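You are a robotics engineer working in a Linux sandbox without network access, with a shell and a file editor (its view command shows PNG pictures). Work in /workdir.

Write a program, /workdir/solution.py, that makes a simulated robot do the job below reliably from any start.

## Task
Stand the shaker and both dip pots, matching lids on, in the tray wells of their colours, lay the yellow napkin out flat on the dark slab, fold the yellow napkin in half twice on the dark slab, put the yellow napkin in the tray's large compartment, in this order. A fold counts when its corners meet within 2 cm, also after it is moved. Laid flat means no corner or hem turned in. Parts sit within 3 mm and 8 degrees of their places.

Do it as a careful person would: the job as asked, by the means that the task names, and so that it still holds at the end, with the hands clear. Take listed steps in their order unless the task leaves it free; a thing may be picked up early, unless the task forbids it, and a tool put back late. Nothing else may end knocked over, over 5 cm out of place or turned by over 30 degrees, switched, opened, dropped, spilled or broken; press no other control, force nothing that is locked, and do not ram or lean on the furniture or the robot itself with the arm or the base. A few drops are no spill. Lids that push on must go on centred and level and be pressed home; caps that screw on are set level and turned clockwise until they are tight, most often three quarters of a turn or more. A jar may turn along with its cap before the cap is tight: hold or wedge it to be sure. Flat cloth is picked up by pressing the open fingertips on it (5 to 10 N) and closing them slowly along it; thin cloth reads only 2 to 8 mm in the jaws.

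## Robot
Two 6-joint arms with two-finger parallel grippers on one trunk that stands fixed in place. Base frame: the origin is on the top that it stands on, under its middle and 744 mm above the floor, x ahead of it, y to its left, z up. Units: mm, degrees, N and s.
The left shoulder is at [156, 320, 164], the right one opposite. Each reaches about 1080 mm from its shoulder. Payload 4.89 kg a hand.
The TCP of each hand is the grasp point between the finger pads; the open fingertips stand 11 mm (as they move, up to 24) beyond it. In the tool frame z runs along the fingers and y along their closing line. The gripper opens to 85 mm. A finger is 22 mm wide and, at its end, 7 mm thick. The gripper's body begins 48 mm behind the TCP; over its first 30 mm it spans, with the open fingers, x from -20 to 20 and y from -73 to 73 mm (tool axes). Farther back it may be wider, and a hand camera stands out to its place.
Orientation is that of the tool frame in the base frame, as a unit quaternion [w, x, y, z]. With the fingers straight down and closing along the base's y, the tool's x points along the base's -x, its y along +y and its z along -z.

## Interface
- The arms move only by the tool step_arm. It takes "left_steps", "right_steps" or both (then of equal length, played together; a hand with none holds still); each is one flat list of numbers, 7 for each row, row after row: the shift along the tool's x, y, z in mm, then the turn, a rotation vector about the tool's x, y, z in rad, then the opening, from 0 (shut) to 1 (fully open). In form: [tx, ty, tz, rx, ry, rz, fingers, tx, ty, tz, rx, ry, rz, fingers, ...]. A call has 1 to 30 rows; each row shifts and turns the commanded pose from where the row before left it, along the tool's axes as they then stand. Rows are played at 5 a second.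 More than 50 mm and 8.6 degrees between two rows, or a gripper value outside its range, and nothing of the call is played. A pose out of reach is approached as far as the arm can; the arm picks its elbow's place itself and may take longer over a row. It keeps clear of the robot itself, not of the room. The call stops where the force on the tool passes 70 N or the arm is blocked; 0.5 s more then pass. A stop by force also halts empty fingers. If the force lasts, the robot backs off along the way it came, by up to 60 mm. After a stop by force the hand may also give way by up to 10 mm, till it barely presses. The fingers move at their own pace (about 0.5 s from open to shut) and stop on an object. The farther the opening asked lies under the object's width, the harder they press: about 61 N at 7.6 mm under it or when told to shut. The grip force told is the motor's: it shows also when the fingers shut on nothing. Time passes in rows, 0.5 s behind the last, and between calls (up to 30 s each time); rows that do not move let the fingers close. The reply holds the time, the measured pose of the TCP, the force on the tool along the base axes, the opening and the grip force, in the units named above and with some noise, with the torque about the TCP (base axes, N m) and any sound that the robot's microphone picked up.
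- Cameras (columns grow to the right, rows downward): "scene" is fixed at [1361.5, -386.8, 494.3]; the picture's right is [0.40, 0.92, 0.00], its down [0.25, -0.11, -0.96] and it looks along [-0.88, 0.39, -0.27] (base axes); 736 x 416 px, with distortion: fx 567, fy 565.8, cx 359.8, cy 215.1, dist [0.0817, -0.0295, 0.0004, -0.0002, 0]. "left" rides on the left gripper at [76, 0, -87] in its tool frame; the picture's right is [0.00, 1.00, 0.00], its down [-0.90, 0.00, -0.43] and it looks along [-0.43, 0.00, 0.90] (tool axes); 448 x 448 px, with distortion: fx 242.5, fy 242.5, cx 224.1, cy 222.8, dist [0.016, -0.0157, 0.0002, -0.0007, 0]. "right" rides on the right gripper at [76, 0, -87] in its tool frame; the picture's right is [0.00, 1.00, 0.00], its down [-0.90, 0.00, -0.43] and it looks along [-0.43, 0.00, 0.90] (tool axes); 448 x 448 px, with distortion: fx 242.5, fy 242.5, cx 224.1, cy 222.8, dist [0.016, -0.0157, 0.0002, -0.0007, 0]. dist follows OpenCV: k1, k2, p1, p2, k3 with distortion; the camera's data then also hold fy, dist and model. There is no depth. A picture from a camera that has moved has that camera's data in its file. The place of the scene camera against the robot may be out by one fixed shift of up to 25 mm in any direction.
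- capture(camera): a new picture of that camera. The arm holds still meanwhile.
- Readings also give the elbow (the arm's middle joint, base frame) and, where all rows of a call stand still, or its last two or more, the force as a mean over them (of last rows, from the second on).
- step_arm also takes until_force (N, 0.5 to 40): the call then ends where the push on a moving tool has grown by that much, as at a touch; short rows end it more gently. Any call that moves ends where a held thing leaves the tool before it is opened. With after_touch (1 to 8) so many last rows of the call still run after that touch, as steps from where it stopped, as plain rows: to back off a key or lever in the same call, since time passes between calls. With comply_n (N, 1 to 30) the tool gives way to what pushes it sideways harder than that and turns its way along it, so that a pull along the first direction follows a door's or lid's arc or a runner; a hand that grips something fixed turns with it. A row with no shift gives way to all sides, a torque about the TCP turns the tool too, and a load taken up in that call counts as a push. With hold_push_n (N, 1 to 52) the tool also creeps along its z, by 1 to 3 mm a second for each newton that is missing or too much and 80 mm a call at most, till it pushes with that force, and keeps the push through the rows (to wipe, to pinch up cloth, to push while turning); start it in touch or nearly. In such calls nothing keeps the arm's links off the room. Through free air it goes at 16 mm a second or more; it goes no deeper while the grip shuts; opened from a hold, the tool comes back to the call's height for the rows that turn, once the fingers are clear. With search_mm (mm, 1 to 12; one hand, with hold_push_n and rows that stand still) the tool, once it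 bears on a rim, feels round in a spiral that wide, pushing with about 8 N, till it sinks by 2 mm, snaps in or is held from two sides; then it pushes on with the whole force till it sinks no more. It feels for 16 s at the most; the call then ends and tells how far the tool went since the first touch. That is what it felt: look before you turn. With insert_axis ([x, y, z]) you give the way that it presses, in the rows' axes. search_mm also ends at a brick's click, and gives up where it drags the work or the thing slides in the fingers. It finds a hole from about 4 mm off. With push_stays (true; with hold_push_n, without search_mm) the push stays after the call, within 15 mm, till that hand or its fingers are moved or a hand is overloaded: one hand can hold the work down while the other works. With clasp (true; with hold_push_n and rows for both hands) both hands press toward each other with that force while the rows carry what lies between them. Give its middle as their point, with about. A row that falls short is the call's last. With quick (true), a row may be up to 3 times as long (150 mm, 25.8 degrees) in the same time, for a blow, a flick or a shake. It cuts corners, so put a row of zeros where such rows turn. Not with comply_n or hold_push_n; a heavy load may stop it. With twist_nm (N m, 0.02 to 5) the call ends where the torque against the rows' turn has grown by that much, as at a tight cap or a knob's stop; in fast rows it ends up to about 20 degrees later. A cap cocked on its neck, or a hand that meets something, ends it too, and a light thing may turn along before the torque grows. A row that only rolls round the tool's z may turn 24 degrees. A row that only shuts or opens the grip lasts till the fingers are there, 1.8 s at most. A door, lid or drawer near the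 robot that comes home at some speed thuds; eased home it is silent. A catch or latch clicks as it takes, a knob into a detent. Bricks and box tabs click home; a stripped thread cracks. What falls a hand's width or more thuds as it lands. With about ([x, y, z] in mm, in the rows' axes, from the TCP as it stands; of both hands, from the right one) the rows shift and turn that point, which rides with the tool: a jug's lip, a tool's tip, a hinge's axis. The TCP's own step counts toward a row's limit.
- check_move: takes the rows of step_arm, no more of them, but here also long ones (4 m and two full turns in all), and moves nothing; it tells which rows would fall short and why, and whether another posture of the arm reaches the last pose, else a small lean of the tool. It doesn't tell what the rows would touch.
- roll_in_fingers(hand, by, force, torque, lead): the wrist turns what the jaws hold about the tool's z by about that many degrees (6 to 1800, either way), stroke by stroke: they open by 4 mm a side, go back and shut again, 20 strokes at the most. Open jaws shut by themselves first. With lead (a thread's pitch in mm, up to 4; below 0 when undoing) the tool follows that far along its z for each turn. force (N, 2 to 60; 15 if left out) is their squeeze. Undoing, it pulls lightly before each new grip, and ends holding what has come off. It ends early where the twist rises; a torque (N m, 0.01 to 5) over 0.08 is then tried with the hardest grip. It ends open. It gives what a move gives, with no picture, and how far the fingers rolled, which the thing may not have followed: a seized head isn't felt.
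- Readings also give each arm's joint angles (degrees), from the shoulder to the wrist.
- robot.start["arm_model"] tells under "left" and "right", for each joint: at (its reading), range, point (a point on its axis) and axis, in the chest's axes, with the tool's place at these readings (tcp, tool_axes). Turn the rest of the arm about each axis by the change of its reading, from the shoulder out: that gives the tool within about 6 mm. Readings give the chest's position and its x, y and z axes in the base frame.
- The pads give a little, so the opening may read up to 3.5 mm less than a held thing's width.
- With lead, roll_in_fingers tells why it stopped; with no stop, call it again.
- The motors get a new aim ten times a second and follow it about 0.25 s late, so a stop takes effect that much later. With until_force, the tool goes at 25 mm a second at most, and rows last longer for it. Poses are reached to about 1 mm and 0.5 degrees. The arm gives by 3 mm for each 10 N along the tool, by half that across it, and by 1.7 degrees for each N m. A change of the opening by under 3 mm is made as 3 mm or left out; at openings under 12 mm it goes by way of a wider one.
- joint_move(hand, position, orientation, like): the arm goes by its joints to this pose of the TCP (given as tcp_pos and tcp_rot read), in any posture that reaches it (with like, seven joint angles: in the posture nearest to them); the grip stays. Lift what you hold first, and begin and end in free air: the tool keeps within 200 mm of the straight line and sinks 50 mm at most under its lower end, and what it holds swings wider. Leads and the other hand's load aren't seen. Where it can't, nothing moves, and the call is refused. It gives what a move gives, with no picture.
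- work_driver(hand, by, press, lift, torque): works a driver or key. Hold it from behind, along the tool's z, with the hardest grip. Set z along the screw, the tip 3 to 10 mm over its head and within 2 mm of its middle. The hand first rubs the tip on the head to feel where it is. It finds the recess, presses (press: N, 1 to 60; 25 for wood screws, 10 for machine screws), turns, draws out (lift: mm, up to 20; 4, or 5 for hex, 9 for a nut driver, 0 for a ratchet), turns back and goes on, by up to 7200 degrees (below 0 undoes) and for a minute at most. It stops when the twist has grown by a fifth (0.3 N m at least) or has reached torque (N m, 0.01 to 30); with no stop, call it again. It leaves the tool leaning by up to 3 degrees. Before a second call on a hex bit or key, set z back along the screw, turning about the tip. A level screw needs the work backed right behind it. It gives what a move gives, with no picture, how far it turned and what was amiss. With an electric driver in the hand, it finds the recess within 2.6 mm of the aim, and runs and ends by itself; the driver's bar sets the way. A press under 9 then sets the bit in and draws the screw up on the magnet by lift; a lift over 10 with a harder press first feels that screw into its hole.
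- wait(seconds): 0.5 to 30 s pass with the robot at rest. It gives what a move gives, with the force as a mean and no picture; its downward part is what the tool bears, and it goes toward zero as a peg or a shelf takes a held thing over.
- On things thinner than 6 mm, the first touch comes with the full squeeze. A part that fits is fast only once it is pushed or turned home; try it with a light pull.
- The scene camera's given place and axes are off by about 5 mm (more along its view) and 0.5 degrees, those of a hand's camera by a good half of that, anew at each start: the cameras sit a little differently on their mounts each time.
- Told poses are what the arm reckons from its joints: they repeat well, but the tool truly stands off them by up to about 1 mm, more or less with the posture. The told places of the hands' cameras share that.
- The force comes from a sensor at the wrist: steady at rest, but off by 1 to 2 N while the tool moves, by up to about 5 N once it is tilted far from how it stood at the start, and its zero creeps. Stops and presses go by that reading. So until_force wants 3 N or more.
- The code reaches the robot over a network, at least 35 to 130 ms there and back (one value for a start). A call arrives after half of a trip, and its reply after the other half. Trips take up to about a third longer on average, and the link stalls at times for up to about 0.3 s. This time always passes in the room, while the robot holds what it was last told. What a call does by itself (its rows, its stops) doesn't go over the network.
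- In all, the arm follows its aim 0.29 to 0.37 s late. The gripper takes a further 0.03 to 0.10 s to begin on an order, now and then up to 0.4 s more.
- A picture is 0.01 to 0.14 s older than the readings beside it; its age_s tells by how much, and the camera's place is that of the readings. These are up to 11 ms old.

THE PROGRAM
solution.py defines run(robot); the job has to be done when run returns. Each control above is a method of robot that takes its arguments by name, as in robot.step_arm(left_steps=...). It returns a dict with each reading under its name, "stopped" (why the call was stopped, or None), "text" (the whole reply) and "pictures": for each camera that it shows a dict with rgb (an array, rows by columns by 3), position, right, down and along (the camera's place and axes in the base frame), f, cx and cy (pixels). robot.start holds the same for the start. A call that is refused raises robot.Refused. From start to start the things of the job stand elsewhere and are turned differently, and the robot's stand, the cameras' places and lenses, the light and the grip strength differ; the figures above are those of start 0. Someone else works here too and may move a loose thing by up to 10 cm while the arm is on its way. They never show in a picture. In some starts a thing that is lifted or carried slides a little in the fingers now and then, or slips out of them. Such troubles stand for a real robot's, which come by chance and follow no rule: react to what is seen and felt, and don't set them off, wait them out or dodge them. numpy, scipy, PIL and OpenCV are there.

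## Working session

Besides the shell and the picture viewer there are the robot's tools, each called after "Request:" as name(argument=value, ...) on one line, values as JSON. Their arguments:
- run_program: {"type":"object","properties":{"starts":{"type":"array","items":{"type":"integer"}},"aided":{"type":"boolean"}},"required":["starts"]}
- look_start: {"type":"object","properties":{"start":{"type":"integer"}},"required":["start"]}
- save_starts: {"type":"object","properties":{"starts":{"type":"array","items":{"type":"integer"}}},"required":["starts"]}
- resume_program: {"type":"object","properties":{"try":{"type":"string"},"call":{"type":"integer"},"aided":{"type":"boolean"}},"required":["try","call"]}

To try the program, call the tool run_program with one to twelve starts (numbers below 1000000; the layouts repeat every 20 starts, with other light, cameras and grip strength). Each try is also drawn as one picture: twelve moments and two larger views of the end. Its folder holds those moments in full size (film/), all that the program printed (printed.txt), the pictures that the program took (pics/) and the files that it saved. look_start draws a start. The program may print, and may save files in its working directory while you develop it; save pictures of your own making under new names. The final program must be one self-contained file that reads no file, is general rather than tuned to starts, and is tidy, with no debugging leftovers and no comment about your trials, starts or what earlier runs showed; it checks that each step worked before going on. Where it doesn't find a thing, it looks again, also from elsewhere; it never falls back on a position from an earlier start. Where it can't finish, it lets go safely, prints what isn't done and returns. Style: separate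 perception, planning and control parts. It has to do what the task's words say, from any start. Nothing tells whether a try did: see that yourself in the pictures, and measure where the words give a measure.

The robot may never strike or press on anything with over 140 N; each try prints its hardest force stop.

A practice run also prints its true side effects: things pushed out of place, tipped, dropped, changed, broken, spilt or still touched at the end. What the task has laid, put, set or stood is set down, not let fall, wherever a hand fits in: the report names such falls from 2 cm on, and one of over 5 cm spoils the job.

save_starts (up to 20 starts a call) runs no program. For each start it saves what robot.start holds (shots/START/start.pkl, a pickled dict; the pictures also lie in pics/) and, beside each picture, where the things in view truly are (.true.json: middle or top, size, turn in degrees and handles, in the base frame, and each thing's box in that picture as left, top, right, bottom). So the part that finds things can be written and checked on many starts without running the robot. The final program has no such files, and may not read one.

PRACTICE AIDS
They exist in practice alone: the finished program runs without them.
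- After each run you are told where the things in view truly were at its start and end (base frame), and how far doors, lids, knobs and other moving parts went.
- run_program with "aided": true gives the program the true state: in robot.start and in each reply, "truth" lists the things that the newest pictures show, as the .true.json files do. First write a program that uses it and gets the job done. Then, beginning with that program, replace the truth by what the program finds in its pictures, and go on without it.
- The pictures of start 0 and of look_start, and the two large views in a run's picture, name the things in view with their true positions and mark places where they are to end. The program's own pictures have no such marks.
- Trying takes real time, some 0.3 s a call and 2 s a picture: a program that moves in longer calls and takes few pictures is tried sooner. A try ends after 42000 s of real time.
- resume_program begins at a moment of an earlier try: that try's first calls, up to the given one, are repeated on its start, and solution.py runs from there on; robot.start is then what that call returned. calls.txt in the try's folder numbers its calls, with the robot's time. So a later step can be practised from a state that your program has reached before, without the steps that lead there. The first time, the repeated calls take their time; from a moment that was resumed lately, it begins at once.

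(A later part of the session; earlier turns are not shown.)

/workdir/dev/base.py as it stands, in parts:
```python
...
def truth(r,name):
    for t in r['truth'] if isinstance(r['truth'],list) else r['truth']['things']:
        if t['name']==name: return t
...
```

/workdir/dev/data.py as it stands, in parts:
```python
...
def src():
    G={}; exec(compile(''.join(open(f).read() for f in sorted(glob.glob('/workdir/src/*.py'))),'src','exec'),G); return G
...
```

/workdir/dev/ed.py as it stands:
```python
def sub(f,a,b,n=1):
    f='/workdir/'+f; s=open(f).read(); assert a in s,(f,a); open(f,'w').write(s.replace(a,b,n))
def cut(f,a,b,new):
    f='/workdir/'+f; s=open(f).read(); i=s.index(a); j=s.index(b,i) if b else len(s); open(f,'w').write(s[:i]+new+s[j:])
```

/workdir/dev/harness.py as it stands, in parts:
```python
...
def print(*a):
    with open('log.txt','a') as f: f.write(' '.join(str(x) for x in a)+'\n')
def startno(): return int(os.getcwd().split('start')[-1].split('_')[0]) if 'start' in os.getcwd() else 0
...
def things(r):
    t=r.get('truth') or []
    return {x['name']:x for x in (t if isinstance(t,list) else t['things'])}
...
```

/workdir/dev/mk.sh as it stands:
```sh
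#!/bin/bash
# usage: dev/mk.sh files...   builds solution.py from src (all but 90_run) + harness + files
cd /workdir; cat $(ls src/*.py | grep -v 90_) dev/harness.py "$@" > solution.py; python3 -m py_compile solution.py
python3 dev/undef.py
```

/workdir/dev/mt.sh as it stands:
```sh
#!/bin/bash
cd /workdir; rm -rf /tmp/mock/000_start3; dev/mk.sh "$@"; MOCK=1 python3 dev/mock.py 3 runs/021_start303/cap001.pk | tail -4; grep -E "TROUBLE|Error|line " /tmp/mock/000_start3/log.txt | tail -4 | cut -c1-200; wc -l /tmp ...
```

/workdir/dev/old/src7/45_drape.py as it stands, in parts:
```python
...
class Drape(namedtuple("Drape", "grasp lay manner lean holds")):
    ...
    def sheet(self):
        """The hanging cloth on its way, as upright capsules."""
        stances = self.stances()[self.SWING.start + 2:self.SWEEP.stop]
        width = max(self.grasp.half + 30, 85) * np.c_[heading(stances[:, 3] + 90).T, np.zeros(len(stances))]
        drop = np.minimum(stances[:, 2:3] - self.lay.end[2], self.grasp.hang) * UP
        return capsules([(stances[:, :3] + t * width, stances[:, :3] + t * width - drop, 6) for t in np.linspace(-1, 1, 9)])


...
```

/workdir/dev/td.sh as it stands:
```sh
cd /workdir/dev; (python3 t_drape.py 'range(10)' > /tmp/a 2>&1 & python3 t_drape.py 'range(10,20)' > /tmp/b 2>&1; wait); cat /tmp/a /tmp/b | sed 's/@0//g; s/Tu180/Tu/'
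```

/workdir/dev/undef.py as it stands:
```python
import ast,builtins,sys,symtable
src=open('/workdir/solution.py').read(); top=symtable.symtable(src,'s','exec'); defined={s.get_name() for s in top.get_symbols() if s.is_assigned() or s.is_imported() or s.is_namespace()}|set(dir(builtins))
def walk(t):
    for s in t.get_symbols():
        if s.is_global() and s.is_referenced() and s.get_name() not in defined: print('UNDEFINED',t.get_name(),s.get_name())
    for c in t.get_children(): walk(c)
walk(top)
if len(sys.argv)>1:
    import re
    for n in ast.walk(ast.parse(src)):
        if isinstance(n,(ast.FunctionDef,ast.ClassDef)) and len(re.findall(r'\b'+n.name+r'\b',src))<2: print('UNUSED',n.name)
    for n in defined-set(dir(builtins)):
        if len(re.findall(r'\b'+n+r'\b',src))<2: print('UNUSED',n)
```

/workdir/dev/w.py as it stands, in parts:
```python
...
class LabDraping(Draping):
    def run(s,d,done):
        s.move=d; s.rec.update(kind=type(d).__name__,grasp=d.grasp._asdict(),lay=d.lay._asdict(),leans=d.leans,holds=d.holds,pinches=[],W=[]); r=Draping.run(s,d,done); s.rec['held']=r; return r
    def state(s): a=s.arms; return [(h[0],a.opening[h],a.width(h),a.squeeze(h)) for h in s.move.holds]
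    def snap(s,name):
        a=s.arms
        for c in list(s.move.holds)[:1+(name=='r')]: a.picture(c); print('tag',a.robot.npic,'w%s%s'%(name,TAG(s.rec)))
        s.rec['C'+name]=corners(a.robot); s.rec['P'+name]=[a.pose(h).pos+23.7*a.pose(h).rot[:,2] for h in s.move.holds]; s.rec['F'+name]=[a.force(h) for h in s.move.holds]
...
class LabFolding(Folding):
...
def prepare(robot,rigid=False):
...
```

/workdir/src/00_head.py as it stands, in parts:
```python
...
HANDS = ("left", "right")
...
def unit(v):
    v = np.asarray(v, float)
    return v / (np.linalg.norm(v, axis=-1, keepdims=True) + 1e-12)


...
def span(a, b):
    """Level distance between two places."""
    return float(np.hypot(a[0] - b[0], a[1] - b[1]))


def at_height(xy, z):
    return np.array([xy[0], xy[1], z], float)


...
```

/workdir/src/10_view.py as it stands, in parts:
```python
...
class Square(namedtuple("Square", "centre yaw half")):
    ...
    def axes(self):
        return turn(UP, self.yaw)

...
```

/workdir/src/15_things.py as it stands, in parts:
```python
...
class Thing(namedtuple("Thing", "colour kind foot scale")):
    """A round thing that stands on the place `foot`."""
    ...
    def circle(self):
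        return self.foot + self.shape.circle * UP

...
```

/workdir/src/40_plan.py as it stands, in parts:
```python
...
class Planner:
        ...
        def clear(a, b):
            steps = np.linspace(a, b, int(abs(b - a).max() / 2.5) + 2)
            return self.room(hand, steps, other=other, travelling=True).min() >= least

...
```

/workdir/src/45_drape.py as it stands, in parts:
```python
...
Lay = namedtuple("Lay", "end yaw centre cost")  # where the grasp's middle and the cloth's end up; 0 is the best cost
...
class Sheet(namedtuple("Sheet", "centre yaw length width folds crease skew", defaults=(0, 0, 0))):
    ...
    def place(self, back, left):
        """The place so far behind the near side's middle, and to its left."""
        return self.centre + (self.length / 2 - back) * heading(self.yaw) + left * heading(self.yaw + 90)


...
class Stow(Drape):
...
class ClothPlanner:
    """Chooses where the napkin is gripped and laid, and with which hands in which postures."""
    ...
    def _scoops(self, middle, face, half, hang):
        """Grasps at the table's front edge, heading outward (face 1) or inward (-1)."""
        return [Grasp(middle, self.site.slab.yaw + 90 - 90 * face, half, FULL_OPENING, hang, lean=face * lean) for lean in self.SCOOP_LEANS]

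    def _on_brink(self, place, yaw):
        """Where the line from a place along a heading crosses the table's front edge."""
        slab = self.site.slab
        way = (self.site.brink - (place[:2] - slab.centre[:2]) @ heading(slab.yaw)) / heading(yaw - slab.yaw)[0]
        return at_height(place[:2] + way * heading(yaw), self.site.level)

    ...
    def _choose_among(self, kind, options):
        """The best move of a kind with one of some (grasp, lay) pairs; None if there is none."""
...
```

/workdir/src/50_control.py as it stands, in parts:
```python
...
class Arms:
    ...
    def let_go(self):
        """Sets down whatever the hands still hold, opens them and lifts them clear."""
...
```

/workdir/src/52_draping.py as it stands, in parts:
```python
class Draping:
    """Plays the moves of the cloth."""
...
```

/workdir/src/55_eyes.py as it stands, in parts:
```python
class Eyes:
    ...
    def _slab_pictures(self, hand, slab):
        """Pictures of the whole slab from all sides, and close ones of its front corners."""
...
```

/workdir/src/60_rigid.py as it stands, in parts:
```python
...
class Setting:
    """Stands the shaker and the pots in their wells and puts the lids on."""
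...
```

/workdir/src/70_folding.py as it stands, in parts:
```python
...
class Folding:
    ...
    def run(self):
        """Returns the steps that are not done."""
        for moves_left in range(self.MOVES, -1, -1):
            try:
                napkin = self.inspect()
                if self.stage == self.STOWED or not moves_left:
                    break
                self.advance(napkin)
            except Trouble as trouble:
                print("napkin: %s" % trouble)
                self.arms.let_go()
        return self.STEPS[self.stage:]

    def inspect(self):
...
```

```bash
cd /workdir && python3 - <<'E'
import sys; sys.path.insert(0,'/workdir/dev')
from ed import *
sub('src/70_folding.py','''                self.arms.let_go()
''','''                self.arms.let_go()
                self.arms.planner.unreached.clear()
''')
E
bash dev/td.sh; python3 dev/t_plan.py | tr '\n' ';'
```

```text
0 Sp90r2 Sl(13s) Fl90l2^1@40 Sl@40 Tur2l1^4 Sl@81 Tu180r1l1^4 Sl@96 St-27l0 31s
1 Sp-80l1r2@-28 Sl@-28 Fl5l2 Sl Tul2^1 Sl@-91 Tu180r1l1 Sl@-106 St-78l0^1 18s
2 Sp90r2 Sl Fl85l2r1@-28 Sl@-28 Tul2^1 Sl@-94 Tu180r1l1^1 Sl@-109 St-79l1^1 23s
3 Sp100r1l1 Sl Fl0l2@-28 Sl@-28 Tul1 Sl@-119 Tu180l2 Sl@-109 St-7l1 19s
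4 Sp100r1l1 Sl Fl85l2r1@-28 Sl@-28 Tul1^1 Sl@-120 Tu180l2 Sl@-109 St-22l0 19s
5 Sp110r1l1 Sl(8s) Fl-85^2@28 Sl@28 Tu^2 Sl@-88 Tu180l2^1 Sl@-103 St-5l1 26s
6 Sp90r1l2 Sl Fl-85^1 Sl Tul1^2 Sl@-92 Tu180r1l1^1 Sl@-106 St-84l0 18s
7 Sp90l2r1 Sl Fl90^1 Sl Tur2 Sl@91 Tu180r1l1^2 Sl@106 St-5l1^2 21s
8 Sl Sp90r2 Sl Fl5l2@-28 Sl@-28 Tur1l2 Sl@-119 Tu180r1l1 Sl@-109 St-14l1 19s
9 Sp90r2 Sl Fl90l2r1 Sl Tul1^1 Sl@-92 Tu180l2 Sl@-106 St-96l1 18s
10 Sp90r1l1 Sl Fl85l2r1 Sl Tul1 Sl@-91(8s) Tu180l2^1 Sl@-106 St-101l1 18s
11 Sp90r2 Sl Fl0l2@-28 Sl@-28 Tul1^1 Sl@-120 Tu180l2 Sl@-109 St-1l0 17s
12 Sp90l2 Sl Fl-85l1^1@-28 Sl@-28 Tul2^1 Sl@-119 Tu180r1l1^2 Sl@-109 St-56l1^1 19s
13 Sp90r2 Sl Fl0l2@-28 Sl@-28 Tur1l1 Sl@-119 Tu180r1l2 Sl@-109 St-98l1 18s
14 Sp100r1l1 Sl Fl-90^1@28 Sl@28 Tul1^1 Sl@-63 Tu180r1l1^1 Sl@-78 St-29l1 15s
15 Sp100l2 Sl Fl-85l1r2 Sl Tur1 Sl@91 Tu180r2 Sl@106 St-72l1^2 19s
16 Sp90r1l1^2 Sl Fl-5l1r1@-28 Sl@-3 Tur2^2 Sl@-69 Tu180r1l2^3 Sl@-84 St-86r1 26s
17 Sp90r2 Sl Fl-85 Sl@-25 Tul2 Sl@-116 Tu180r1l1^1 Sl@-106 St20l0^2 19s
18 Sp90r1l1 Sl Fl85l1^1 Sl Tul1 Sl@-92 Tu180l2 Sl@-106 St-83l1 18s
19 Sp90r2 Sl Fl90l1@-28 Sl@-28 Tur1^1 Sl@63 Tu180r2^1 Sl@78 St13r2 18s
0 r30>l0 l30 r45 l15 l0 2.9s 12;1 r15 r0 r0 r0 r0 2.4s 13;2 r15 r0 r0 l0 r45 3.5s 11;3 l45 r45 l15 r45 l15 4.1s 12;4 r0 r15 r0 l45 r15 2.4s 12;5 r0 r0 r0 r45 r15 0.7s 10;6 r0 r0 r15 r45 r30 2.0s 12;7 r0 l0 r0 r0 r45 2.0s 7;8 l30 r45 l15 l45 l15 4.3s 13;9 r15 l0 r0 r30 r45 2.6s 10;10 l0 l0 r15 r30 l45 2.3s 9;11 l0 r0 r15 r45 l15 2.9s 12;12 l0 l0 r0 l0 r0 2.0s 15;13 l0 l0 l0 l0 l0 2.1s 10;14 r45 r15>l30 r30 l30 r30 2.6s 10;15 l0 r0 l15 r0 l0 1.7s 10;16 l45 r30 r0 l15 r0 1.6s 4;17 r0 l0 r0 l0 r0 2.3s 13;18 r0 r30 r15 r45 r30 2.6s 10;19 r15 r30 l15 r30 r30 2.1s 10;
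```

```bash
cd /workdir && cat > dev/e44.py <<'E'
real_stowing=ClothPlanner.stowing
class D44(LabDraping):
    def secure(s,hands):
        Draping.secure(s,hands)
        if isinstance(s.move,(Stow,Flatten)): s.snap('h')
class F44(LabFolding):
    LOOKS=24; stows=0
    def note(s,m): LabFolding.note(s,m); s.stows+=isinstance(m,Stow)
    def after(s,was,st,nap):
        if s.n>s.LOOKS or was>=3 and st<3 or s.n>12 and st<2: raise Stop
        ClothPlanner.CORNER_INSET=s.var['ci']=(54,54,46,62,54)[min(s.stows,4)]
def main(robot):
    k=startno()//20%12; eyes=prepare(robot,True); F=F44(eyes,D44); v=F.var=dict(peel=(.85,1.05)[k%2],ci=0); Stow.PEEL=v['peel']
    print('CAL',np.round([*eyes.site.slab.centre,*eyes.site.slab[1:],eyes.site.brink],1),robot.truth['dark slab']['top'],robot.truth['dark slab']['yaw']+90)
    def stowing(self,sheet):
        if F.stows>=4: return real_stowing(self,sheet)
        sl=self.site.slab; hang=sheet.length-sheet.overhang; aside=sheet.crease*(self.CORNER_INSET-sheet.width/2); middle=self._on_brink(sheet.place(0,aside),sheet.yaw); face=(1,-1)[(F.stows+k//2)%2]
        cs=[sl.centre+sl.axes()@[50,y,0] for y in (80,-80)]
        return self._choose_among(Stow,[(g,Lay(c+sl.axes()@[hang-sheet.length/2,face*aside,0],sl.yaw,c,-.03*span(c,middle))) for g in self._scoops(middle,face,0,hang) for c in cs])
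    ClothPlanner.stowing=stowing
    try: print('left',F.run())
    except Stop: pass
E
timeout 550 dev/mt.sh dev/w.py dev/e44.py; cat dev/mock.py | head -50; cat dev/e_mock.py | head -30
```

```text
mock done 3 334
13 /tmp/mock/000_start3/rec.jsonl
"""kinematic mock: python3 dev/mock.py START [resume_cap.pk] -> runs solution.py in /tmp/mock/000_startS, pictures faked from a flat ortho texture"""
import sys,os,pickle,json,numpy as np,runpy,cv2,glob
from scipy.spatial.transform import Rotation as Rot
S=int(sys.argv[1]); st=pickle.load(open(f'/workdir/shots/{S%20}/start.pkl','rb')); T={}
for c in('scene','left','right'): T.update({t['name']:t for t in json.load(open(f'/workdir/shots/{S%20}/pics/000_{c}.true.json'))['things']})
tex=st['pictures']['scene']
if len(sys.argv)>2:
    d=pickle.load(open(sys.argv[2],'rb')); st.update(d['read']); T.update(d['truth']); tex=d['pic']
st['truth']=list(T.values()); z0=T['salsa pot']['foot_top_z'][0] if 'salsa pot' in T else -5
sl=T.get('dark slab',{'top':[316,68,z0],'yaw':-94,'name':'dark slab'}); T['dark slab']=sl; st['truth']=list(T.values()); WN=-np.array([np.cos(np.radians(sl['yaw'])),np.sin(np.radians(sl['yaw'])),0]); WD=WN@sl['top']+635
G=runpy.run_path('/workdir/solution.py')
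class R:
    class Refused(Exception): pass
    def __init__(s):
        s.start=st; s.t=0; s.P={h:(np.array(st[h+'_tcp_pos']),Rot.from_quat(np.roll(st[h+'_tcp_rot'],-1)).as_matrix()) for h in('left','right')}; s.w={h:st[h+'_width'] for h in s.P}; s.minroom=999
    def rep(s,stopped=None):
        r={'time':s.t,'stopped':stopped,'text':'every row is in reach','truth':st['truth']}
        for h,(p,M) in s.P.items():
            q=G['arm_joints'](h,G['Pose'](p,M))
            r.update({h+'_tcp_pos':p.round(1).tolist(),h+'_tcp_rot':np.roll(Rot.from_matrix(M).as_quat(),1).tolist(),h+'_ft_force':[0,0,0],h+'_width':max(s.w[h],1.8),h+'_grip_force':0 if s.w[h]>5 else 30,h+'_joint angles':np.insert(q,2,0).tolist()})
        return r
    def step_arm(s,left_steps=None,right_steps=None,**kw):
        A={h:np.reshape(v,(-1,7)) for h,v in(('left',left_steps),('right',right_steps)) if v is not None}; n=len(list(A.values())[0]); assert 1<=n<=30 and all(len(v)==n for v in A.values())
        for i in range(n):
            for h,v in A.items():
                r=v[i]; assert np.linalg.norm(r[:3])<=50 and np.degrees(np.linalg.norm(r[3:6]))<=8.6 and 0<=r[6]<=1,r
                p,M=s.P[h]; s.P[h]=(p+M@r[:3],M@Rot.from_rotvec(r[3:6]).as_matrix()); s.w[h]=r[6]*85
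            q={h:G['arm_joints'](h,G['Pose'](*s.P[h])) for h in s.P}
            for h in A:
                o=G['OTHER'][h]; L=G['arm_shape'](h,q[h],s.w[h])[1]; room=np.nan_to_num(min(G['own_room'](q[h],L),G['mutual_room'](L,G['arm_shape'](o,q[o],s.w[o])[1]),WD-(np.maximum(L.starts@WN,L.ends@WN)+L.radii)[2:].max()),nan=-999)
                if room<min(0,s.minroom-5): s.minroom=room; print('ROOM',round(float(room)),h,round(s.t,1),s.P[h][0].round(),q[h].round())
            s.t+=.2
            if 'until_force' in kw and min(s.P[h][0][2] for h in A)<z0+24: return s.rep('force changed')
        s.t+=.6; s.minroom=999; return s.rep()
    def wait(s,seconds): s.t+=seconds; return s.rep()
    def check_move(s,**kw): return s.rep()
    def capture(s,camera):
        pic=dict(st['pictures'][camera])
        if camera!='scene':
            p,M=s.P[camera]; pic.update(position=p+M@[76,0,-87],right=M[:,1],down=M@[-.9026,0,-.4305],along=M@[-.4305,0,.9026])
            v,u=np.mgrid[:448,:448]; d=pic['along']+((u-pic['cx'])/pic['f'])[...,None]*pic['right']+((v-pic['cy'])/pic['f'])[...,None]*pic['down']
            X=pic['position']+d*((z0-pic['position'][2])/np.minimum(d[...,2],-1e-3))[...,None]-tex['position']; z=X@tex['along']
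            pic['rgb']=cv2.remap(np.asarray(tex['rgb']),(X@tex['right']/z*tex['f']+tex['cx']).astype('f'),(X@tex['down']/z*tex['f']+tex['cy']).astype('f'),1)
        return dict(s.rep(),pictures={camera:pic})
d=f'/tmp/mock/000_start{S}'; os.makedirs(d,exist_ok=True); os.chdir(d)
for f in glob.glob('*'): os.remove(f)
r=R(); G['run'](r); print('mock done',S,round(r.t))
def rect(c,yaw,d,w):
    C=[c[:2]+turn(UP,yaw)[:2,:2]@[a*d/2,b*w/2] for a,b in((1,-1),(1,1),(-1,1),(-1,-1),(1,-1))]
    return Napkin(np.vstack([np.linspace(p,q,int(span(p,q)),endpoint=False) for p,q in zip(C,C[1:])]))
def true_site(T):
    sl=T['dark slab']; S=np.array(sl['top'],float); site=Site(); site.level=S[2]; site.slab=Square(S,sl['yaw']+90,210); n=site.slab.axes()[:,1]; site.wall=(n,n@S+636)
    tr=T['bamboo tasting tray']; sc=tr['size'][1]/322; A=turn(UP,tr['yaw']); site.tray=tray_from_wells(*[at_height(tr['centre'],S[2])+A@[k*74.5,114.4,0]*sc for k in(-1,1)],-90)
    site.seated=list(Eyes.THINGS); site.things={k:in_place(site.tray,k) for k in site.seated}; return site
def main(robot):
    eyes=Eyes(Arms(robot,Planner(true_site(robot.truth)))); F=Folding(eyes); sl=eyes.site.slab; c=sl.centre
    try: nap=F.look(); note(robot,'s',nap); F.spread(nap)
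    except Trouble as t: print(t)
    F.spread(rect(c,sl.yaw,324,324)); F.fold(rect(c,sl.yaw,324,324),F.heading); F.fold(rect(c,F.heading,162,324),F.heading); F.stow(rect(c,F.heading,165,165))
    co=eyes.site.tray.compartment; F.shake_out(rect(co.centre,co.yaw,165,165),co.centre[:2]+116*heading(co.yaw+45))
```

```bash
cd /workdir && cat > dev/m_rigid.py <<'E'
def main(robot):
    global measure_thing, bare_spots
    eyes=prepare(robot); site=eyes.site; T=robot.truth
    for h in HANDS: print('pics',len(list(eyes._slab_pictures(h,site.slab))))
    for n,k in {'pepper shaker':('grey','shaker'),'salsa pot':('red','pot'),'guacamole pot':('green','pot'),'salsa pot lid':('red','lid'),'guacamole pot lid':('green','lid')}.items(): site.things[k]=Thing(*k,at_height(T[n]['centre'],site.level),site.tray.scale)
    eyes.take_stock=lambda:None; Setting.holds=lambda *a:True; bare_spots=lambda v,s:[s.slab.centre+s.slab.axes()@[120,-120,0]]
    def measure_thing(v,t): print('ob',round(np.degrees(np.arccos(unit(v.origin-t.circle())[2])))); return t
    low=Setting.lower; Setting.lower=lambda s,*a:low(s,*a)*0+5
    print('left',Setting(eyes).run())
E
dev/mk.sh dev/w.py dev/m_rigid.py; for s in 3 0; do MOCK=1 python3 dev/mock.py $s | tail -5; grep -vE "^  #|nudge" /tmp/mock/000_start$s/log.txt | cut -c1-150 | head -40 | tr '\n' ';'; done; python3 - <<'E'
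import sys; sys.path.insert(0,'dev')
from data import *
G=src(); o=[]
for d in sorted(glob.glob('runs/03[345]*')):
    s,C,view=state(d,G); b=G['find_brink']([view(c) for c in C[1:9]],s); o.append(b and round(b))
print(o)
E
```

```text
mock done 3 3436
pics 6;pics 6;ob 40;ob 33;ob 0;put ('grey', 'shaker') left 45 5.0 0.0 False;ob 37;ob 33;ob 0;put ('red', 'pot') right 45 5.0 0.0 False;ob 3;ob 3;ob 0;put ('green', 'pot') left 15 5.0 0.0 False;ob 33;ob 33;ob 0;put ('red', 'lid') right 45 5.0 0.0 False;ob 34;ob 0;put ('red', 'lid') right 45 5.0 0.0 False;ob 33;ob 33;ob 0;put ('red', 'lid') right 45 5.0 0.0 False;ob 34;ob 0;put ('red', 'lid') right 45 5.0 0.0 False;ob 33;ob 33;ob 0;put ('red', 'lid') right 45 5.0 0.0 False;ob 34;ob 0;put ('red', 'lid') right 45 5.0 0.0 False;ob 33;ob 33;ob 0;put ('red', 'lid') right 45 5.0 0.0 False;ob 34;mock done 0 3512
pics 6;pics 6;ob 21;ob 0;put ('grey', 'shaker') right 30 5.0 0.0 False;ob 0;ob 0;ob 0;put ('grey', 'shaker') left 0 5.0 0.0 False;ob 20;ob 18;ob 0;put ('red', 'pot') left 30 5.0 0.0 False;ob 37;ob 33;ob 0;put ('green', 'pot') left 45 5.0 0.0 False;ob 3;ob 3;ob 0;put ('red', 'lid') left 15 5.0 0.0 False;ob 0;ob 0;put ('red', 'lid') left 0 5.0 0.0 False;ob 0;ob 0;ob 0;put ('red', 'lid') left 0 5.0 0.0 False;ob 0;ob 0;put ('red', 'lid') left 0 5.0 0.0 False;ob 0;ob 0;ob 0;put ('red', 'lid') left 0 5.0 0.0 False;ob 0;ob 0;put ('red', 'lid') left 0 5.0 0.0 False;ob 0;ob 0;[233, 233, 233, 232, 233, 234, 233, 233, 234, 233, 233, 234, 233, 234, 233, 234, 233, 234, 233, 233, 234, 234, 234, 233, 231, 233, 233, 233, 233, 232, 233, 233, 233, 233, 233, 233]
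```

```bash
cd /workdir && dev/mk.sh dev/w.py dev/e44.py
```

```text
(no output)
```

Request:
run_program(starts=[1920,1948,1974,1996,2003,2039,2047,2062,2085,2112,2135,2158], aided=true)

```text
start 1920: the program ran to its end; ended at 1098 s after 538 calls; force stops 0; side effects: none; picture: runs/037_start1920/film.png
truly, at the start (base frame, mm): bamboo tasting tray middle [371.0, 497.0, 5.0], turned -59.0 degrees; salsa pot middle [-82.0, -144.0, 16.0], turned 50.0 degrees; salsa pot lid middle [80.0, -99.0, 8.0], turned -134.0 degrees; guacamole pot middle [105.0, -299.0, 16.0], turned -128.0 degrees; guacamole pot lid middle [194.0, -242.0, 8.0], turned -53.0 degrees; pepper shaker middle [-87.0, 60.0, 24.0], turned -142.0 degrees; yellow napkin middle [242.0, 128.0, 1.0], its own corners [[304.0, 209.0, -3.0], [441.0, 174.0, -4.0], [328.0, 133.0, -2.0], [105.0, 13.0, -3.0]], 43% lying open; dark slab top [222.0, 125.0, -4.0], turned -122.0 degrees; tray's large compartment top [335.0, 476.0, 1.0], turned -59.0 degrees
truly, at the end (base frame, mm): bamboo tasting tray middle [370.0, 498.0, 5.0], turned -59.0 degrees; salsa pot middle [427.0, 619.0, 21.0], turned 31.0 degrees; salsa pot lid middle [427.0, 619.0, 47.0], turned -144.0 degrees; guacamole pot middle [503.0, 493.0, 21.0], turned 81.0 degrees; guacamole pot lid middle [504.0, 492.0, 47.0], turned 87.0 degrees; pepper shaker middle [466.0, 556.0, 30.0], turned -91.0 degrees; yellow napkin middle [332.0, 478.0, 5.0], its own corners [[296.0, 372.0, 3.0], [300.0, 369.0, 2.0], [307.0, 373.0, 6.0], [305.0, 377.0, 5.0]], 26% lying open; dark slab top [222.0, 125.0, -4.0], turned -122.0 degrees; tray's large compartment top [334.0, 476.0, 1.0], turned -59.0 degrees

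start 1948: the program ran to its end; ended at 1088 s after 522 calls; force stops 0; side effects: none; picture: runs/037_start1948/film.png
truly, at the start (base frame, mm): bamboo tasting tray middle [325.0, 463.0, 6.0], turned 74.0 degrees; salsa pot middle [343.0, -161.0, 17.0], turned 150.0 degrees; salsa pot lid middle [449.0, -137.0, 9.0], turned -31.0 degrees; guacamole pot middle [418.0, -297.0, 17.0], turned -87.0 degrees; guacamole pot lid middle [231.0, -295.0, 9.0], turned 124.0 degrees; pepper shaker middle [242.0, -121.0, 26.0], turned -90.0 degrees; yellow napkin middle [215.0, 146.0, 1.0], its own corners [[201.0, 247.0, -3.0], [324.0, 317.0, -4.0], [272.0, 211.0, -2.0], [199.0, -32.0, -3.0]], 43% lying open; dark slab top [298.0, 112.0, -4.0], turned -92.0 degrees; tray's large compartment top [368.0, 451.0, 2.0], turned 74.0 degrees
truly, at the end (base frame, mm): bamboo tasting tray middle [325.0, 463.0, 6.0], turned 74.0 degrees; salsa pot middle [191.0, 422.0, 23.0], turned 160.0 degrees; salsa pot lid middle [192.0, 422.0, 50.0], turned -1.0 degrees; guacamole pot middle [233.0, 570.0, 23.0], turned 82.0 degrees; guacamole pot lid middle [232.0, 570.0, 50.0], turned 44.0 degrees; pepper shaker middle [211.0, 495.0, 32.0], turned -170.0 degrees; yellow napkin middle [362.0, 452.0, 5.0], its own corners [[460.0, 504.0, 3.0], [452.0, 515.0, 4.0], [454.0, 508.0, 10.0], [453.0, 506.0, 2.0]], 26% lying open; dark slab top [298.0, 112.0, -4.0], turned -92.0 degrees; tray's large compartment top [368.0, 451.0, 2.0], turned 74.0 degrees

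start 1974: the program ran to its end; ended at 1036 s after 485 calls; force stops 0; side effects: none; picture: runs/037_start1974/film.png
truly, at the start (base frame, mm): bamboo tasting tray middle [341.0, 461.0, 9.0], turned -35.0 degrees; salsa pot middle [297.0, -421.0, 19.0], turned -149.0 degrees; salsa pot lid middle [479.0, -225.0, 12.0], turned 147.0 degrees; guacamole pot middle [411.0, -441.0, 19.0], turned 160.0 degrees; guacamole pot lid middle [418.0, -335.0, 12.0], turned -110.0 degrees; pepper shaker middle [95.0, -279.0, 27.0], turned -41.0 degrees; yellow napkin middle [295.0, 32.0, 5.0], its own corners [[286.0, 133.0, 1.0], [412.0, 199.0, 0.0], [356.0, 94.0, 2.0], [270.0, -146.0, 1.0]], 44% lying open; dark slab top [331.0, 31.0, -1.0], turned -96.0 degrees; tray's large compartment top [316.0, 428.0, 5.0], turned -35.0 degrees
truly, at the end (base frame, mm): bamboo tasting tray middle [340.0, 462.0, 9.0], turned -35.0 degrees; salsa pot middle [345.0, 592.0, 25.0], turned 131.0 degrees; salsa pot lid middle [345.0, 592.0, 50.0], turned 47.0 degrees; guacamole pot middle [462.0, 509.0, 25.0], turned 79.0 degrees; guacamole pot lid middle [463.0, 509.0, 50.0], turned 150.0 degrees; pepper shaker middle [402.0, 550.0, 33.0], turned 159.0 degrees; yellow napkin middle [320.0, 435.0, 13.0], its own corners [[427.0, 430.0, 6.0], [426.0, 449.0, 9.0], [420.0, 452.0, 9.0], [420.0, 451.0, 10.0]], 26% lying open; dark slab top [331.0, 31.0, -1.0], turned -96.0 degrees; tray's large compartment top [316.0, 428.0, 5.0], turned -35.0 degrees

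start 1996: the program ran to its end; ended at 779 s after 391 calls; force stops 0; side effects: none; picture: runs/037_start1996/film.png
truly, at the start (base frame, mm): bamboo tasting tray middle [216.0, 193.0, 7.0], turned -89.0 degrees; salsa pot middle [224.0, -494.0, 19.0], turned 10.0 degrees; salsa pot lid middle [-4.0, -259.0, 11.0], turned 55.0 degrees; guacamole pot middle [274.0, -637.0, 19.0], turned -171.0 degrees; guacamole pot lid middle [379.0, -445.0, 11.0], turned -37.0 degrees; pepper shaker middle [208.0, -389.0, 28.0], turned -48.0 degrees; yellow napkin middle [255.0, -134.0, 2.0], its own corners [[266.0, -33.0, -2.0], [401.0, 8.0, -3.0], [326.0, -85.0, -1.0], [198.0, -305.0, -2.0]], 43% lying open; dark slab top [261.0, -138.0, -3.0], turned -93.0 degrees; tray's large compartment top [169.0, 193.0, 3.0], turned -89.0 degrees; wooden rolling pin middle [-54.0, -961.0, 177.0], turned -85.0 degrees
truly, at the end (base frame, mm): bamboo tasting tray middle [215.0, 194.0, 7.0], turned -89.0 degrees; salsa pot middle [337.0, 276.0, 25.0], turned -68.0 degrees; salsa pot lid middle [337.0, 276.0, 54.0], turned -175.0 degrees; guacamole pot middle [341.0, 114.0, 25.0], turned -170.0 degrees; guacamole pot lid middle [340.0, 113.0, 54.0], turned -18.0 degrees; pepper shaker middle [337.0, 195.0, 34.0], turned -109.0 degrees; yellow napkin middle [295.0, -205.0, 5.0], its own corners [[383.0, -145.0, -2.0], [386.0, -153.0, -1.0], [381.0, -146.0, -1.0], [388.0, -150.0, -3.0]], 21% lying open; dark slab top [261.0, -138.0, -3.0], turned -93.0 degrees; tray's large compartment top [169.0, 193.0, 3.0], turned -89.0 degrees

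start 2003: the program ran to its end; ended at 680 s after 311 calls; force stops 0; side effects: none; picture: runs/037_start2003/film.png
truly, at the start (base frame, mm): bamboo tasting tray middle [333.0, 426.0, 7.0], turned 80.0 degrees; salsa pot middle [157.0, -191.0, 18.0], turned -175.0 degrees; salsa pot lid middle [303.0, -176.0, 10.0], turned 78.0 degrees; guacamole pot middle [440.0, -232.0, 18.0], turned -1.0 degrees; guacamole pot lid middle [411.0, -432.0, 10.0], turned 34.0 degrees; pepper shaker middle [313.0, -323.0, 28.0], turned 124.0 degrees; yellow napkin middle [249.0, 75.0, 1.0], its own corners [[246.0, 177.0, -3.0], [375.0, 234.0, -4.0], [313.0, 133.0, -1.0], [217.0, -102.0, -3.0]], 44% lying open; dark slab top [300.0, 54.0, -4.0], turned -93.0 degrees; tray's large compartment top [380.0, 419.0, 2.0], turned 80.0 degrees
truly, at the end (base frame, mm): bamboo tasting tray middle [333.0, 426.0, 7.0], turned 80.0 degrees; salsa pot middle [196.0, 365.0, 25.0], turned 145.0 degrees; salsa pot lid middle [196.0, 363.0, 54.0], turned 48.0 degrees; guacamole pot middle [224.0, 527.0, 25.0], turned 9.0 degrees; guacamole pot lid middle [225.0, 527.0, 54.0], turned -136.0 degrees; pepper shaker middle [210.0, 446.0, 34.0], turned 74.0 degrees; yellow napkin middle [467.0, -63.0, -1.0], its own corners [[535.0, 9.0, -3.0], [552.0, 17.0, -7.0], [555.0, 13.0, -4.0], [532.0, 11.0, -4.0]], 28% lying open; dark slab top [300.0, 54.0, -4.0], turned -93.0 degrees; tray's large compartment top [380.0, 419.0, 2.0], turned 80.0 degrees

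start 2039: the program ran to its end; ended at 1116 s after 540 calls; force stops 0; side effects: none; picture: runs/037_start2039/film.png
truly, at the start (base frame, mm): bamboo tasting tray middle [315.0, 385.0, 0.0], turned 7.0 degrees; salsa pot middle [20.0, -229.0, 10.0], turned -87.0 degrees; salsa pot lid middle [188.0, -298.0, 3.0], turned -177.0 degrees; guacamole pot middle [429.0, -447.0, 10.0], turned -31.0 degrees; guacamole pot lid middle [265.0, -375.0, 3.0], turned 15.0 degrees; pepper shaker middle [335.0, -255.0, 19.0], turned 108.0 degrees; yellow napkin middle [292.0, 9.0, -4.0], its own corners [[291.0, 112.0, -8.0], [421.0, 166.0, -9.0], [357.0, 67.0, -7.0], [250.0, -173.0, -8.0]], 43% lying open; dark slab top [306.0, -3.0, -10.0], turned -96.0 degrees; tray's large compartment top [321.0, 343.0, -4.0], turned 7.0 degrees
truly, at the end (base frame, mm): bamboo tasting tray middle [315.0, 390.0, 0.0], turned 8.0 degrees; salsa pot middle [226.0, 490.0, 16.0], turned 163.0 degrees; salsa pot lid middle [227.0, 490.0, 42.0], turned 74.0 degrees; guacamole pot middle [373.0, 510.0, 16.0], turned -131.0 degrees; guacamole pot lid middle [372.0, 509.0, 42.0], turned -175.0 degrees; pepper shaker middle [300.0, 499.0, 25.0], turned 29.0 degrees; yellow napkin middle [326.0, 349.0, 0.0], its own corners [[394.0, 436.0, -3.0], [386.0, 435.0, -3.0], [385.0, 431.0, 5.0], [396.0, 428.0, 1.0]], 26% lying open; dark slab top [306.0, -3.0, -10.0], turned -96.0 degrees; tray's large compartment top [321.0, 348.0, -4.0], turned 8.0 degrees

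start 2047: the program ran to its end; ended at 853 s after 414 calls; force stops 0; side effects: none; picture: runs/037_start2047/film.png
truly, at the start (base frame, mm): bamboo tasting tray middle [310.0, 315.0, 2.0], turned 177.0 degrees; salsa pot middle [309.0, -326.0, 13.0], turned 110.0 degrees; salsa pot lid middle [560.0, -298.0, 5.0], turned -119.0 degrees; guacamole pot middle [473.0, -299.0, 13.0], turned 88.0 degrees; guacamole pot lid middle [182.0, -310.0, 5.0], turned -81.0 degrees; pepper shaker middle [450.0, -438.0, 21.0], turned -66.0 degrees; yellow napkin middle [313.0, -40.0, -2.0], its own corners [[306.0, 61.0, -7.0], [433.0, 124.0, -7.0], [375.0, 20.0, -5.0], [283.0, -219.0, -6.0]], 44% lying open; dark slab top [324.0, -70.0, -8.0], turned -88.0 degrees; tray's large compartment top [313.0, 358.0, -2.0], turned 177.0 degrees
truly, at the end (base frame, mm): bamboo tasting tray middle [310.0, 315.0, 2.0], turned 177.0 degrees; salsa pot middle [379.0, 196.0, 18.0], turned 80.0 degrees; salsa pot lid middle [379.0, 195.0, 45.0], turned -110.0 degrees; guacamole pot middle [228.0, 205.0, 18.0], turned -12.0 degrees; guacamole pot lid middle [227.0, 205.0, 45.0], turned -161.0 degrees; pepper shaker middle [305.0, 200.0, 27.0], turned -146.0 degrees; yellow napkin middle [375.0, -163.0, 2.0], its own corners [[460.0, -226.0, -6.0], [467.0, -221.0, -7.0], [462.0, -212.0, 0.0], [461.0, -212.0, -4.0]], 19% lying open; dark slab top [324.0, -70.0, -8.0], turned -88.0 degrees; tray's large compartment top [313.0, 358.0, -2.0], turned 177.0 degrees

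start 2062: the program ran to its end; ended at 1089 s after 494 calls; force stops 0; side effects: none; picture: runs/037_start2062/film.png
truly, at the start (base frame, mm): bamboo tasting tray middle [295.0, 448.0, 7.0], turned 180.0 degrees; salsa pot middle [378.0, -238.0, 18.0], turned -100.0 degrees; salsa pot lid middle [160.0, -249.0, 11.0], turned -72.0 degrees; guacamole pot middle [115.0, -133.0, 18.0], turned -111.0 degrees; guacamole pot lid middle [216.0, -370.0, 11.0], turned 45.0 degrees; pepper shaker middle [18.0, -190.0, 26.0], turned 72.0 degrees; yellow napkin middle [248.0, 85.0, 4.0], its own corners [[270.0, 184.0, -1.0], [409.0, 209.0, -1.0], [324.0, 126.0, 1.0], [172.0, -79.0, -1.0]], 43% lying open; dark slab top [269.0, 64.0, -2.0], turned -101.0 degrees; tray's large compartment top [296.0, 490.0, 4.0], turned 180.0 degrees
truly, at the end (base frame, mm): bamboo tasting tray middle [295.0, 448.0, 7.0], turned 180.0 degrees; salsa pot middle [367.0, 336.0, 23.0], turned 0.0 degrees; salsa pot lid middle [368.0, 335.0, 49.0], turned -152.0 degrees; guacamole pot middle [222.0, 338.0, 23.0], turned -140.0 degrees; guacamole pot lid middle [221.0, 338.0, 49.0], turned -35.0 degrees; pepper shaker middle [294.0, 337.0, 32.0], turned 152.0 degrees; yellow napkin middle [323.0, 120.0, 5.0], its own corners [[401.0, 38.0, -1.0], [389.0, 46.0, 5.0], [402.0, 49.0, 1.0], [393.0, 41.0, 0.0]], 20% lying open; dark slab top [269.0, 64.0, -2.0], turned -101.0 degrees; tray's large compartment top [296.0, 490.0, 4.0], turned 180.0 degrees

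start 2085: the program ran to its end; ended at 868 s after 437 calls; force stops 0; side effects: none; picture: runs/037_start2085/film.png
truly, at the start (base frame, mm): bamboo tasting tray middle [463.0, 421.0, 4.0], turned 165.0 degrees; salsa pot middle [7.0, -131.0, 16.0], turned -96.0 degrees; salsa pot lid middle [219.0, -428.0, 8.0], turned 159.0 degrees; guacamole pot middle [333.0, -335.0, 16.0], turned -44.0 degrees; guacamole pot lid middle [149.0, -209.0, 8.0], turned 102.0 degrees; pepper shaker middle [407.0, -252.0, 25.0], turned 47.0 degrees; yellow napkin middle [297.0, 36.0, -1.0], its own corners [[315.0, 137.0, -5.0], [452.0, 169.0, -6.0], [372.0, 81.0, -4.0], [227.0, -129.0, -5.0]], 43% lying open; dark slab top [318.0, 6.0, -6.0], turned -100.0 degrees; tray's large compartment top [475.0, 466.0, 0.0], turned 165.0 degrees
truly, at the end (base frame, mm): bamboo tasting tray middle [463.0, 421.0, 4.0], turned 165.0 degrees; salsa pot middle [508.0, 284.0, 22.0], turned 164.0 degrees; salsa pot lid middle [507.0, 285.0, 50.0], turned 79.0 degrees; guacamole pot middle [353.0, 325.0, 22.0], turned -114.0 degrees; guacamole pot lid middle [354.0, 324.0, 50.0], turned -8.0 degrees; pepper shaker middle [432.0, 303.0, 31.0], turned 17.0 degrees; yellow napkin middle [380.0, 66.0, 0.0], its own corners [[452.0, 6.0, 13.0], [446.0, -16.0, -3.0], [443.0, -12.0, -4.0], [451.0, -12.0, -4.0]], 23% lying open; dark slab top [318.0, 6.0, -6.0], turned -100.0 degrees; tray's large compartment top [475.0, 466.0, 0.0], turned 165.0 degrees

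start 2112: the program ran to its end; ended at 1046 s after 508 calls; force stops 0; side effects: none; picture: runs/037_start2112/film.png
truly, at the start (base frame, mm): bamboo tasting tray middle [336.0, 546.0, 2.0], turned -148.0 degrees; salsa pot middle [465.0, -173.0, 13.0], turned 68.0 degrees; salsa pot lid middle [124.0, -119.0, 6.0], turned 42.0 degrees; guacamole pot middle [268.0, -163.0, 13.0], turned -88.0 degrees; guacamole pot lid middle [370.0, -119.0, 6.0], turned 81.0 degrees; pepper shaker middle [114.0, -239.0, 22.0], turned 132.0 degrees; yellow napkin middle [297.0, 162.0, -2.0], its own corners [[301.0, 264.0, -6.0], [434.0, 312.0, -7.0], [365.0, 216.0, -5.0], [252.0, -12.0, -6.0]], 44% lying open; dark slab top [312.0, 144.0, -8.0], turned -92.0 degrees; tray's large compartment top [312.0, 583.0, -2.0], turned -148.0 degrees
truly, at the end (base frame, mm): bamboo tasting tray middle [336.0, 546.0, 2.0], turned -148.0 degrees; salsa pot middle [461.0, 490.0, 19.0], turned 38.0 degrees; salsa pot lid middle [463.0, 490.0, 46.0], turned 152.0 degrees; guacamole pot middle [335.0, 409.0, 19.0], turned -157.0 degrees; guacamole pot lid middle [335.0, 408.0, 46.0], turned 1.0 degrees; pepper shaker middle [399.0, 449.0, 28.0], turned 112.0 degrees; yellow napkin middle [313.0, 585.0, 1.0], its own corners [[419.0, 549.0, -1.0], [423.0, 556.0, 4.0], [414.0, 560.0, 4.0], [415.0, 563.0, 4.0]], 27% lying open; dark slab top [312.0, 144.0, -8.0], turned -92.0 degrees; tray's large compartment top [312.0, 583.0, -2.0], turned -148.0 degrees

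start 2135: the program ran to its end; ended at 1032 s after 492 calls; force stops 0; side effects: none; picture: runs/037_start2135/film.png
truly, at the start (base frame, mm): bamboo tasting tray middle [295.0, 412.0, 1.0], turned -156.0 degrees; salsa pot middle [394.0, -447.0, 12.0], turned 70.0 degrees; salsa pot lid middle [495.0, -461.0, 4.0], turned 96.0 degrees; guacamole pot middle [476.0, -316.0, 12.0], turned -3.0 degrees; guacamole pot lid middle [375.0, -297.0, 4.0], turned 92.0 degrees; pepper shaker middle [245.0, -348.0, 21.0], turned 85.0 degrees; yellow napkin middle [327.0, -14.0, -4.0], its own corners [[315.0, 87.0, -9.0], [439.0, 156.0, -9.0], [386.0, 49.0, -7.0], [308.0, -193.0, -8.0]], 44% lying open; dark slab top [302.0, -7.0, -10.0], turned -84.0 degrees; tray's large compartment top [277.0, 454.0, -4.0], turned -156.0 degrees
truly, at the end (base frame, mm): bamboo tasting tray middle [296.0, 412.0, 1.0], turned -156.0 degrees; salsa pot middle [418.0, 335.0, 18.0], turned -40.0 degrees; salsa pot lid middle [418.0, 334.0, 46.0], turned 76.0 degrees; guacamole pot middle [273.0, 269.0, 18.0], turned -94.0 degrees; guacamole pot lid middle [273.0, 268.0, 46.0], turned 22.0 degrees; pepper shaker middle [344.0, 302.0, 27.0], turned 5.0 degrees; yellow napkin middle [276.0, 452.0, 2.0], its own corners [[235.0, 351.0, 3.0], [242.0, 346.0, -3.0], [248.0, 352.0, 13.0], [237.0, 352.0, 9.0]], 25% lying open; dark slab top [302.0, -7.0, -10.0], turned -84.0 degrees; tray's large compartment top [277.0, 454.0, -4.0], turned -156.0 degrees

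start 2158: the program ran to its end; ended at 698 s after 341 calls; force stops 0; side effects: none; picture: runs/037_start2158/film.png
truly, at the start (base frame, mm): bamboo tasting tray middle [356.0, 391.0, 1.0], turned 94.0 degrees; salsa pot middle [228.0, -448.0, 11.0], turned 121.0 degrees; salsa pot lid middle [183.0, -323.0, 4.0], turned 97.0 degrees; guacamole pot middle [460.0, -287.0, 11.0], turned 51.0 degrees; guacamole pot lid middle [235.0, -241.0, 4.0], turned 2.0 degrees; pepper shaker middle [342.0, -363.0, 20.0], turned -177.0 degrees; yellow napkin middle [294.0, 39.0, -4.0], its own corners [[299.0, 141.0, -8.0], [431.0, 189.0, -9.0], [362.0, 92.0, -7.0], [245.0, -135.0, -8.0]], 43% lying open; tray's large compartment top [400.0, 395.0, -3.0], turned 94.0 degrees
truly, at the end (base frame, mm): bamboo tasting tray middle [356.0, 391.0, 1.0], turned 95.0 degrees; salsa pot middle [246.0, 306.0, 17.0], turned 46.0 degrees; salsa pot lid middle [245.0, 306.0, 45.0], turned 17.0 degrees; guacamole pot middle [235.0, 456.0, 17.0], turned 15.0 degrees; guacamole pot lid middle [234.0, 456.0, 45.0], turned -38.0 degrees; pepper shaker middle [241.0, 380.0, 26.0], turned 63.0 degrees; yellow napkin middle [364.0, 79.0, -2.0], its own corners [[433.0, 18.0, -5.0], [441.0, 22.0, -7.0], [445.0, 2.0, -7.0], [450.0, 9.0, -9.0]], 22% lying open; dark slab top [318.0, 12.0, -9.0], turned -93.0 degrees; tray's large compartment top [400.0, 394.0, -3.0], turned 95.0 degrees
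```

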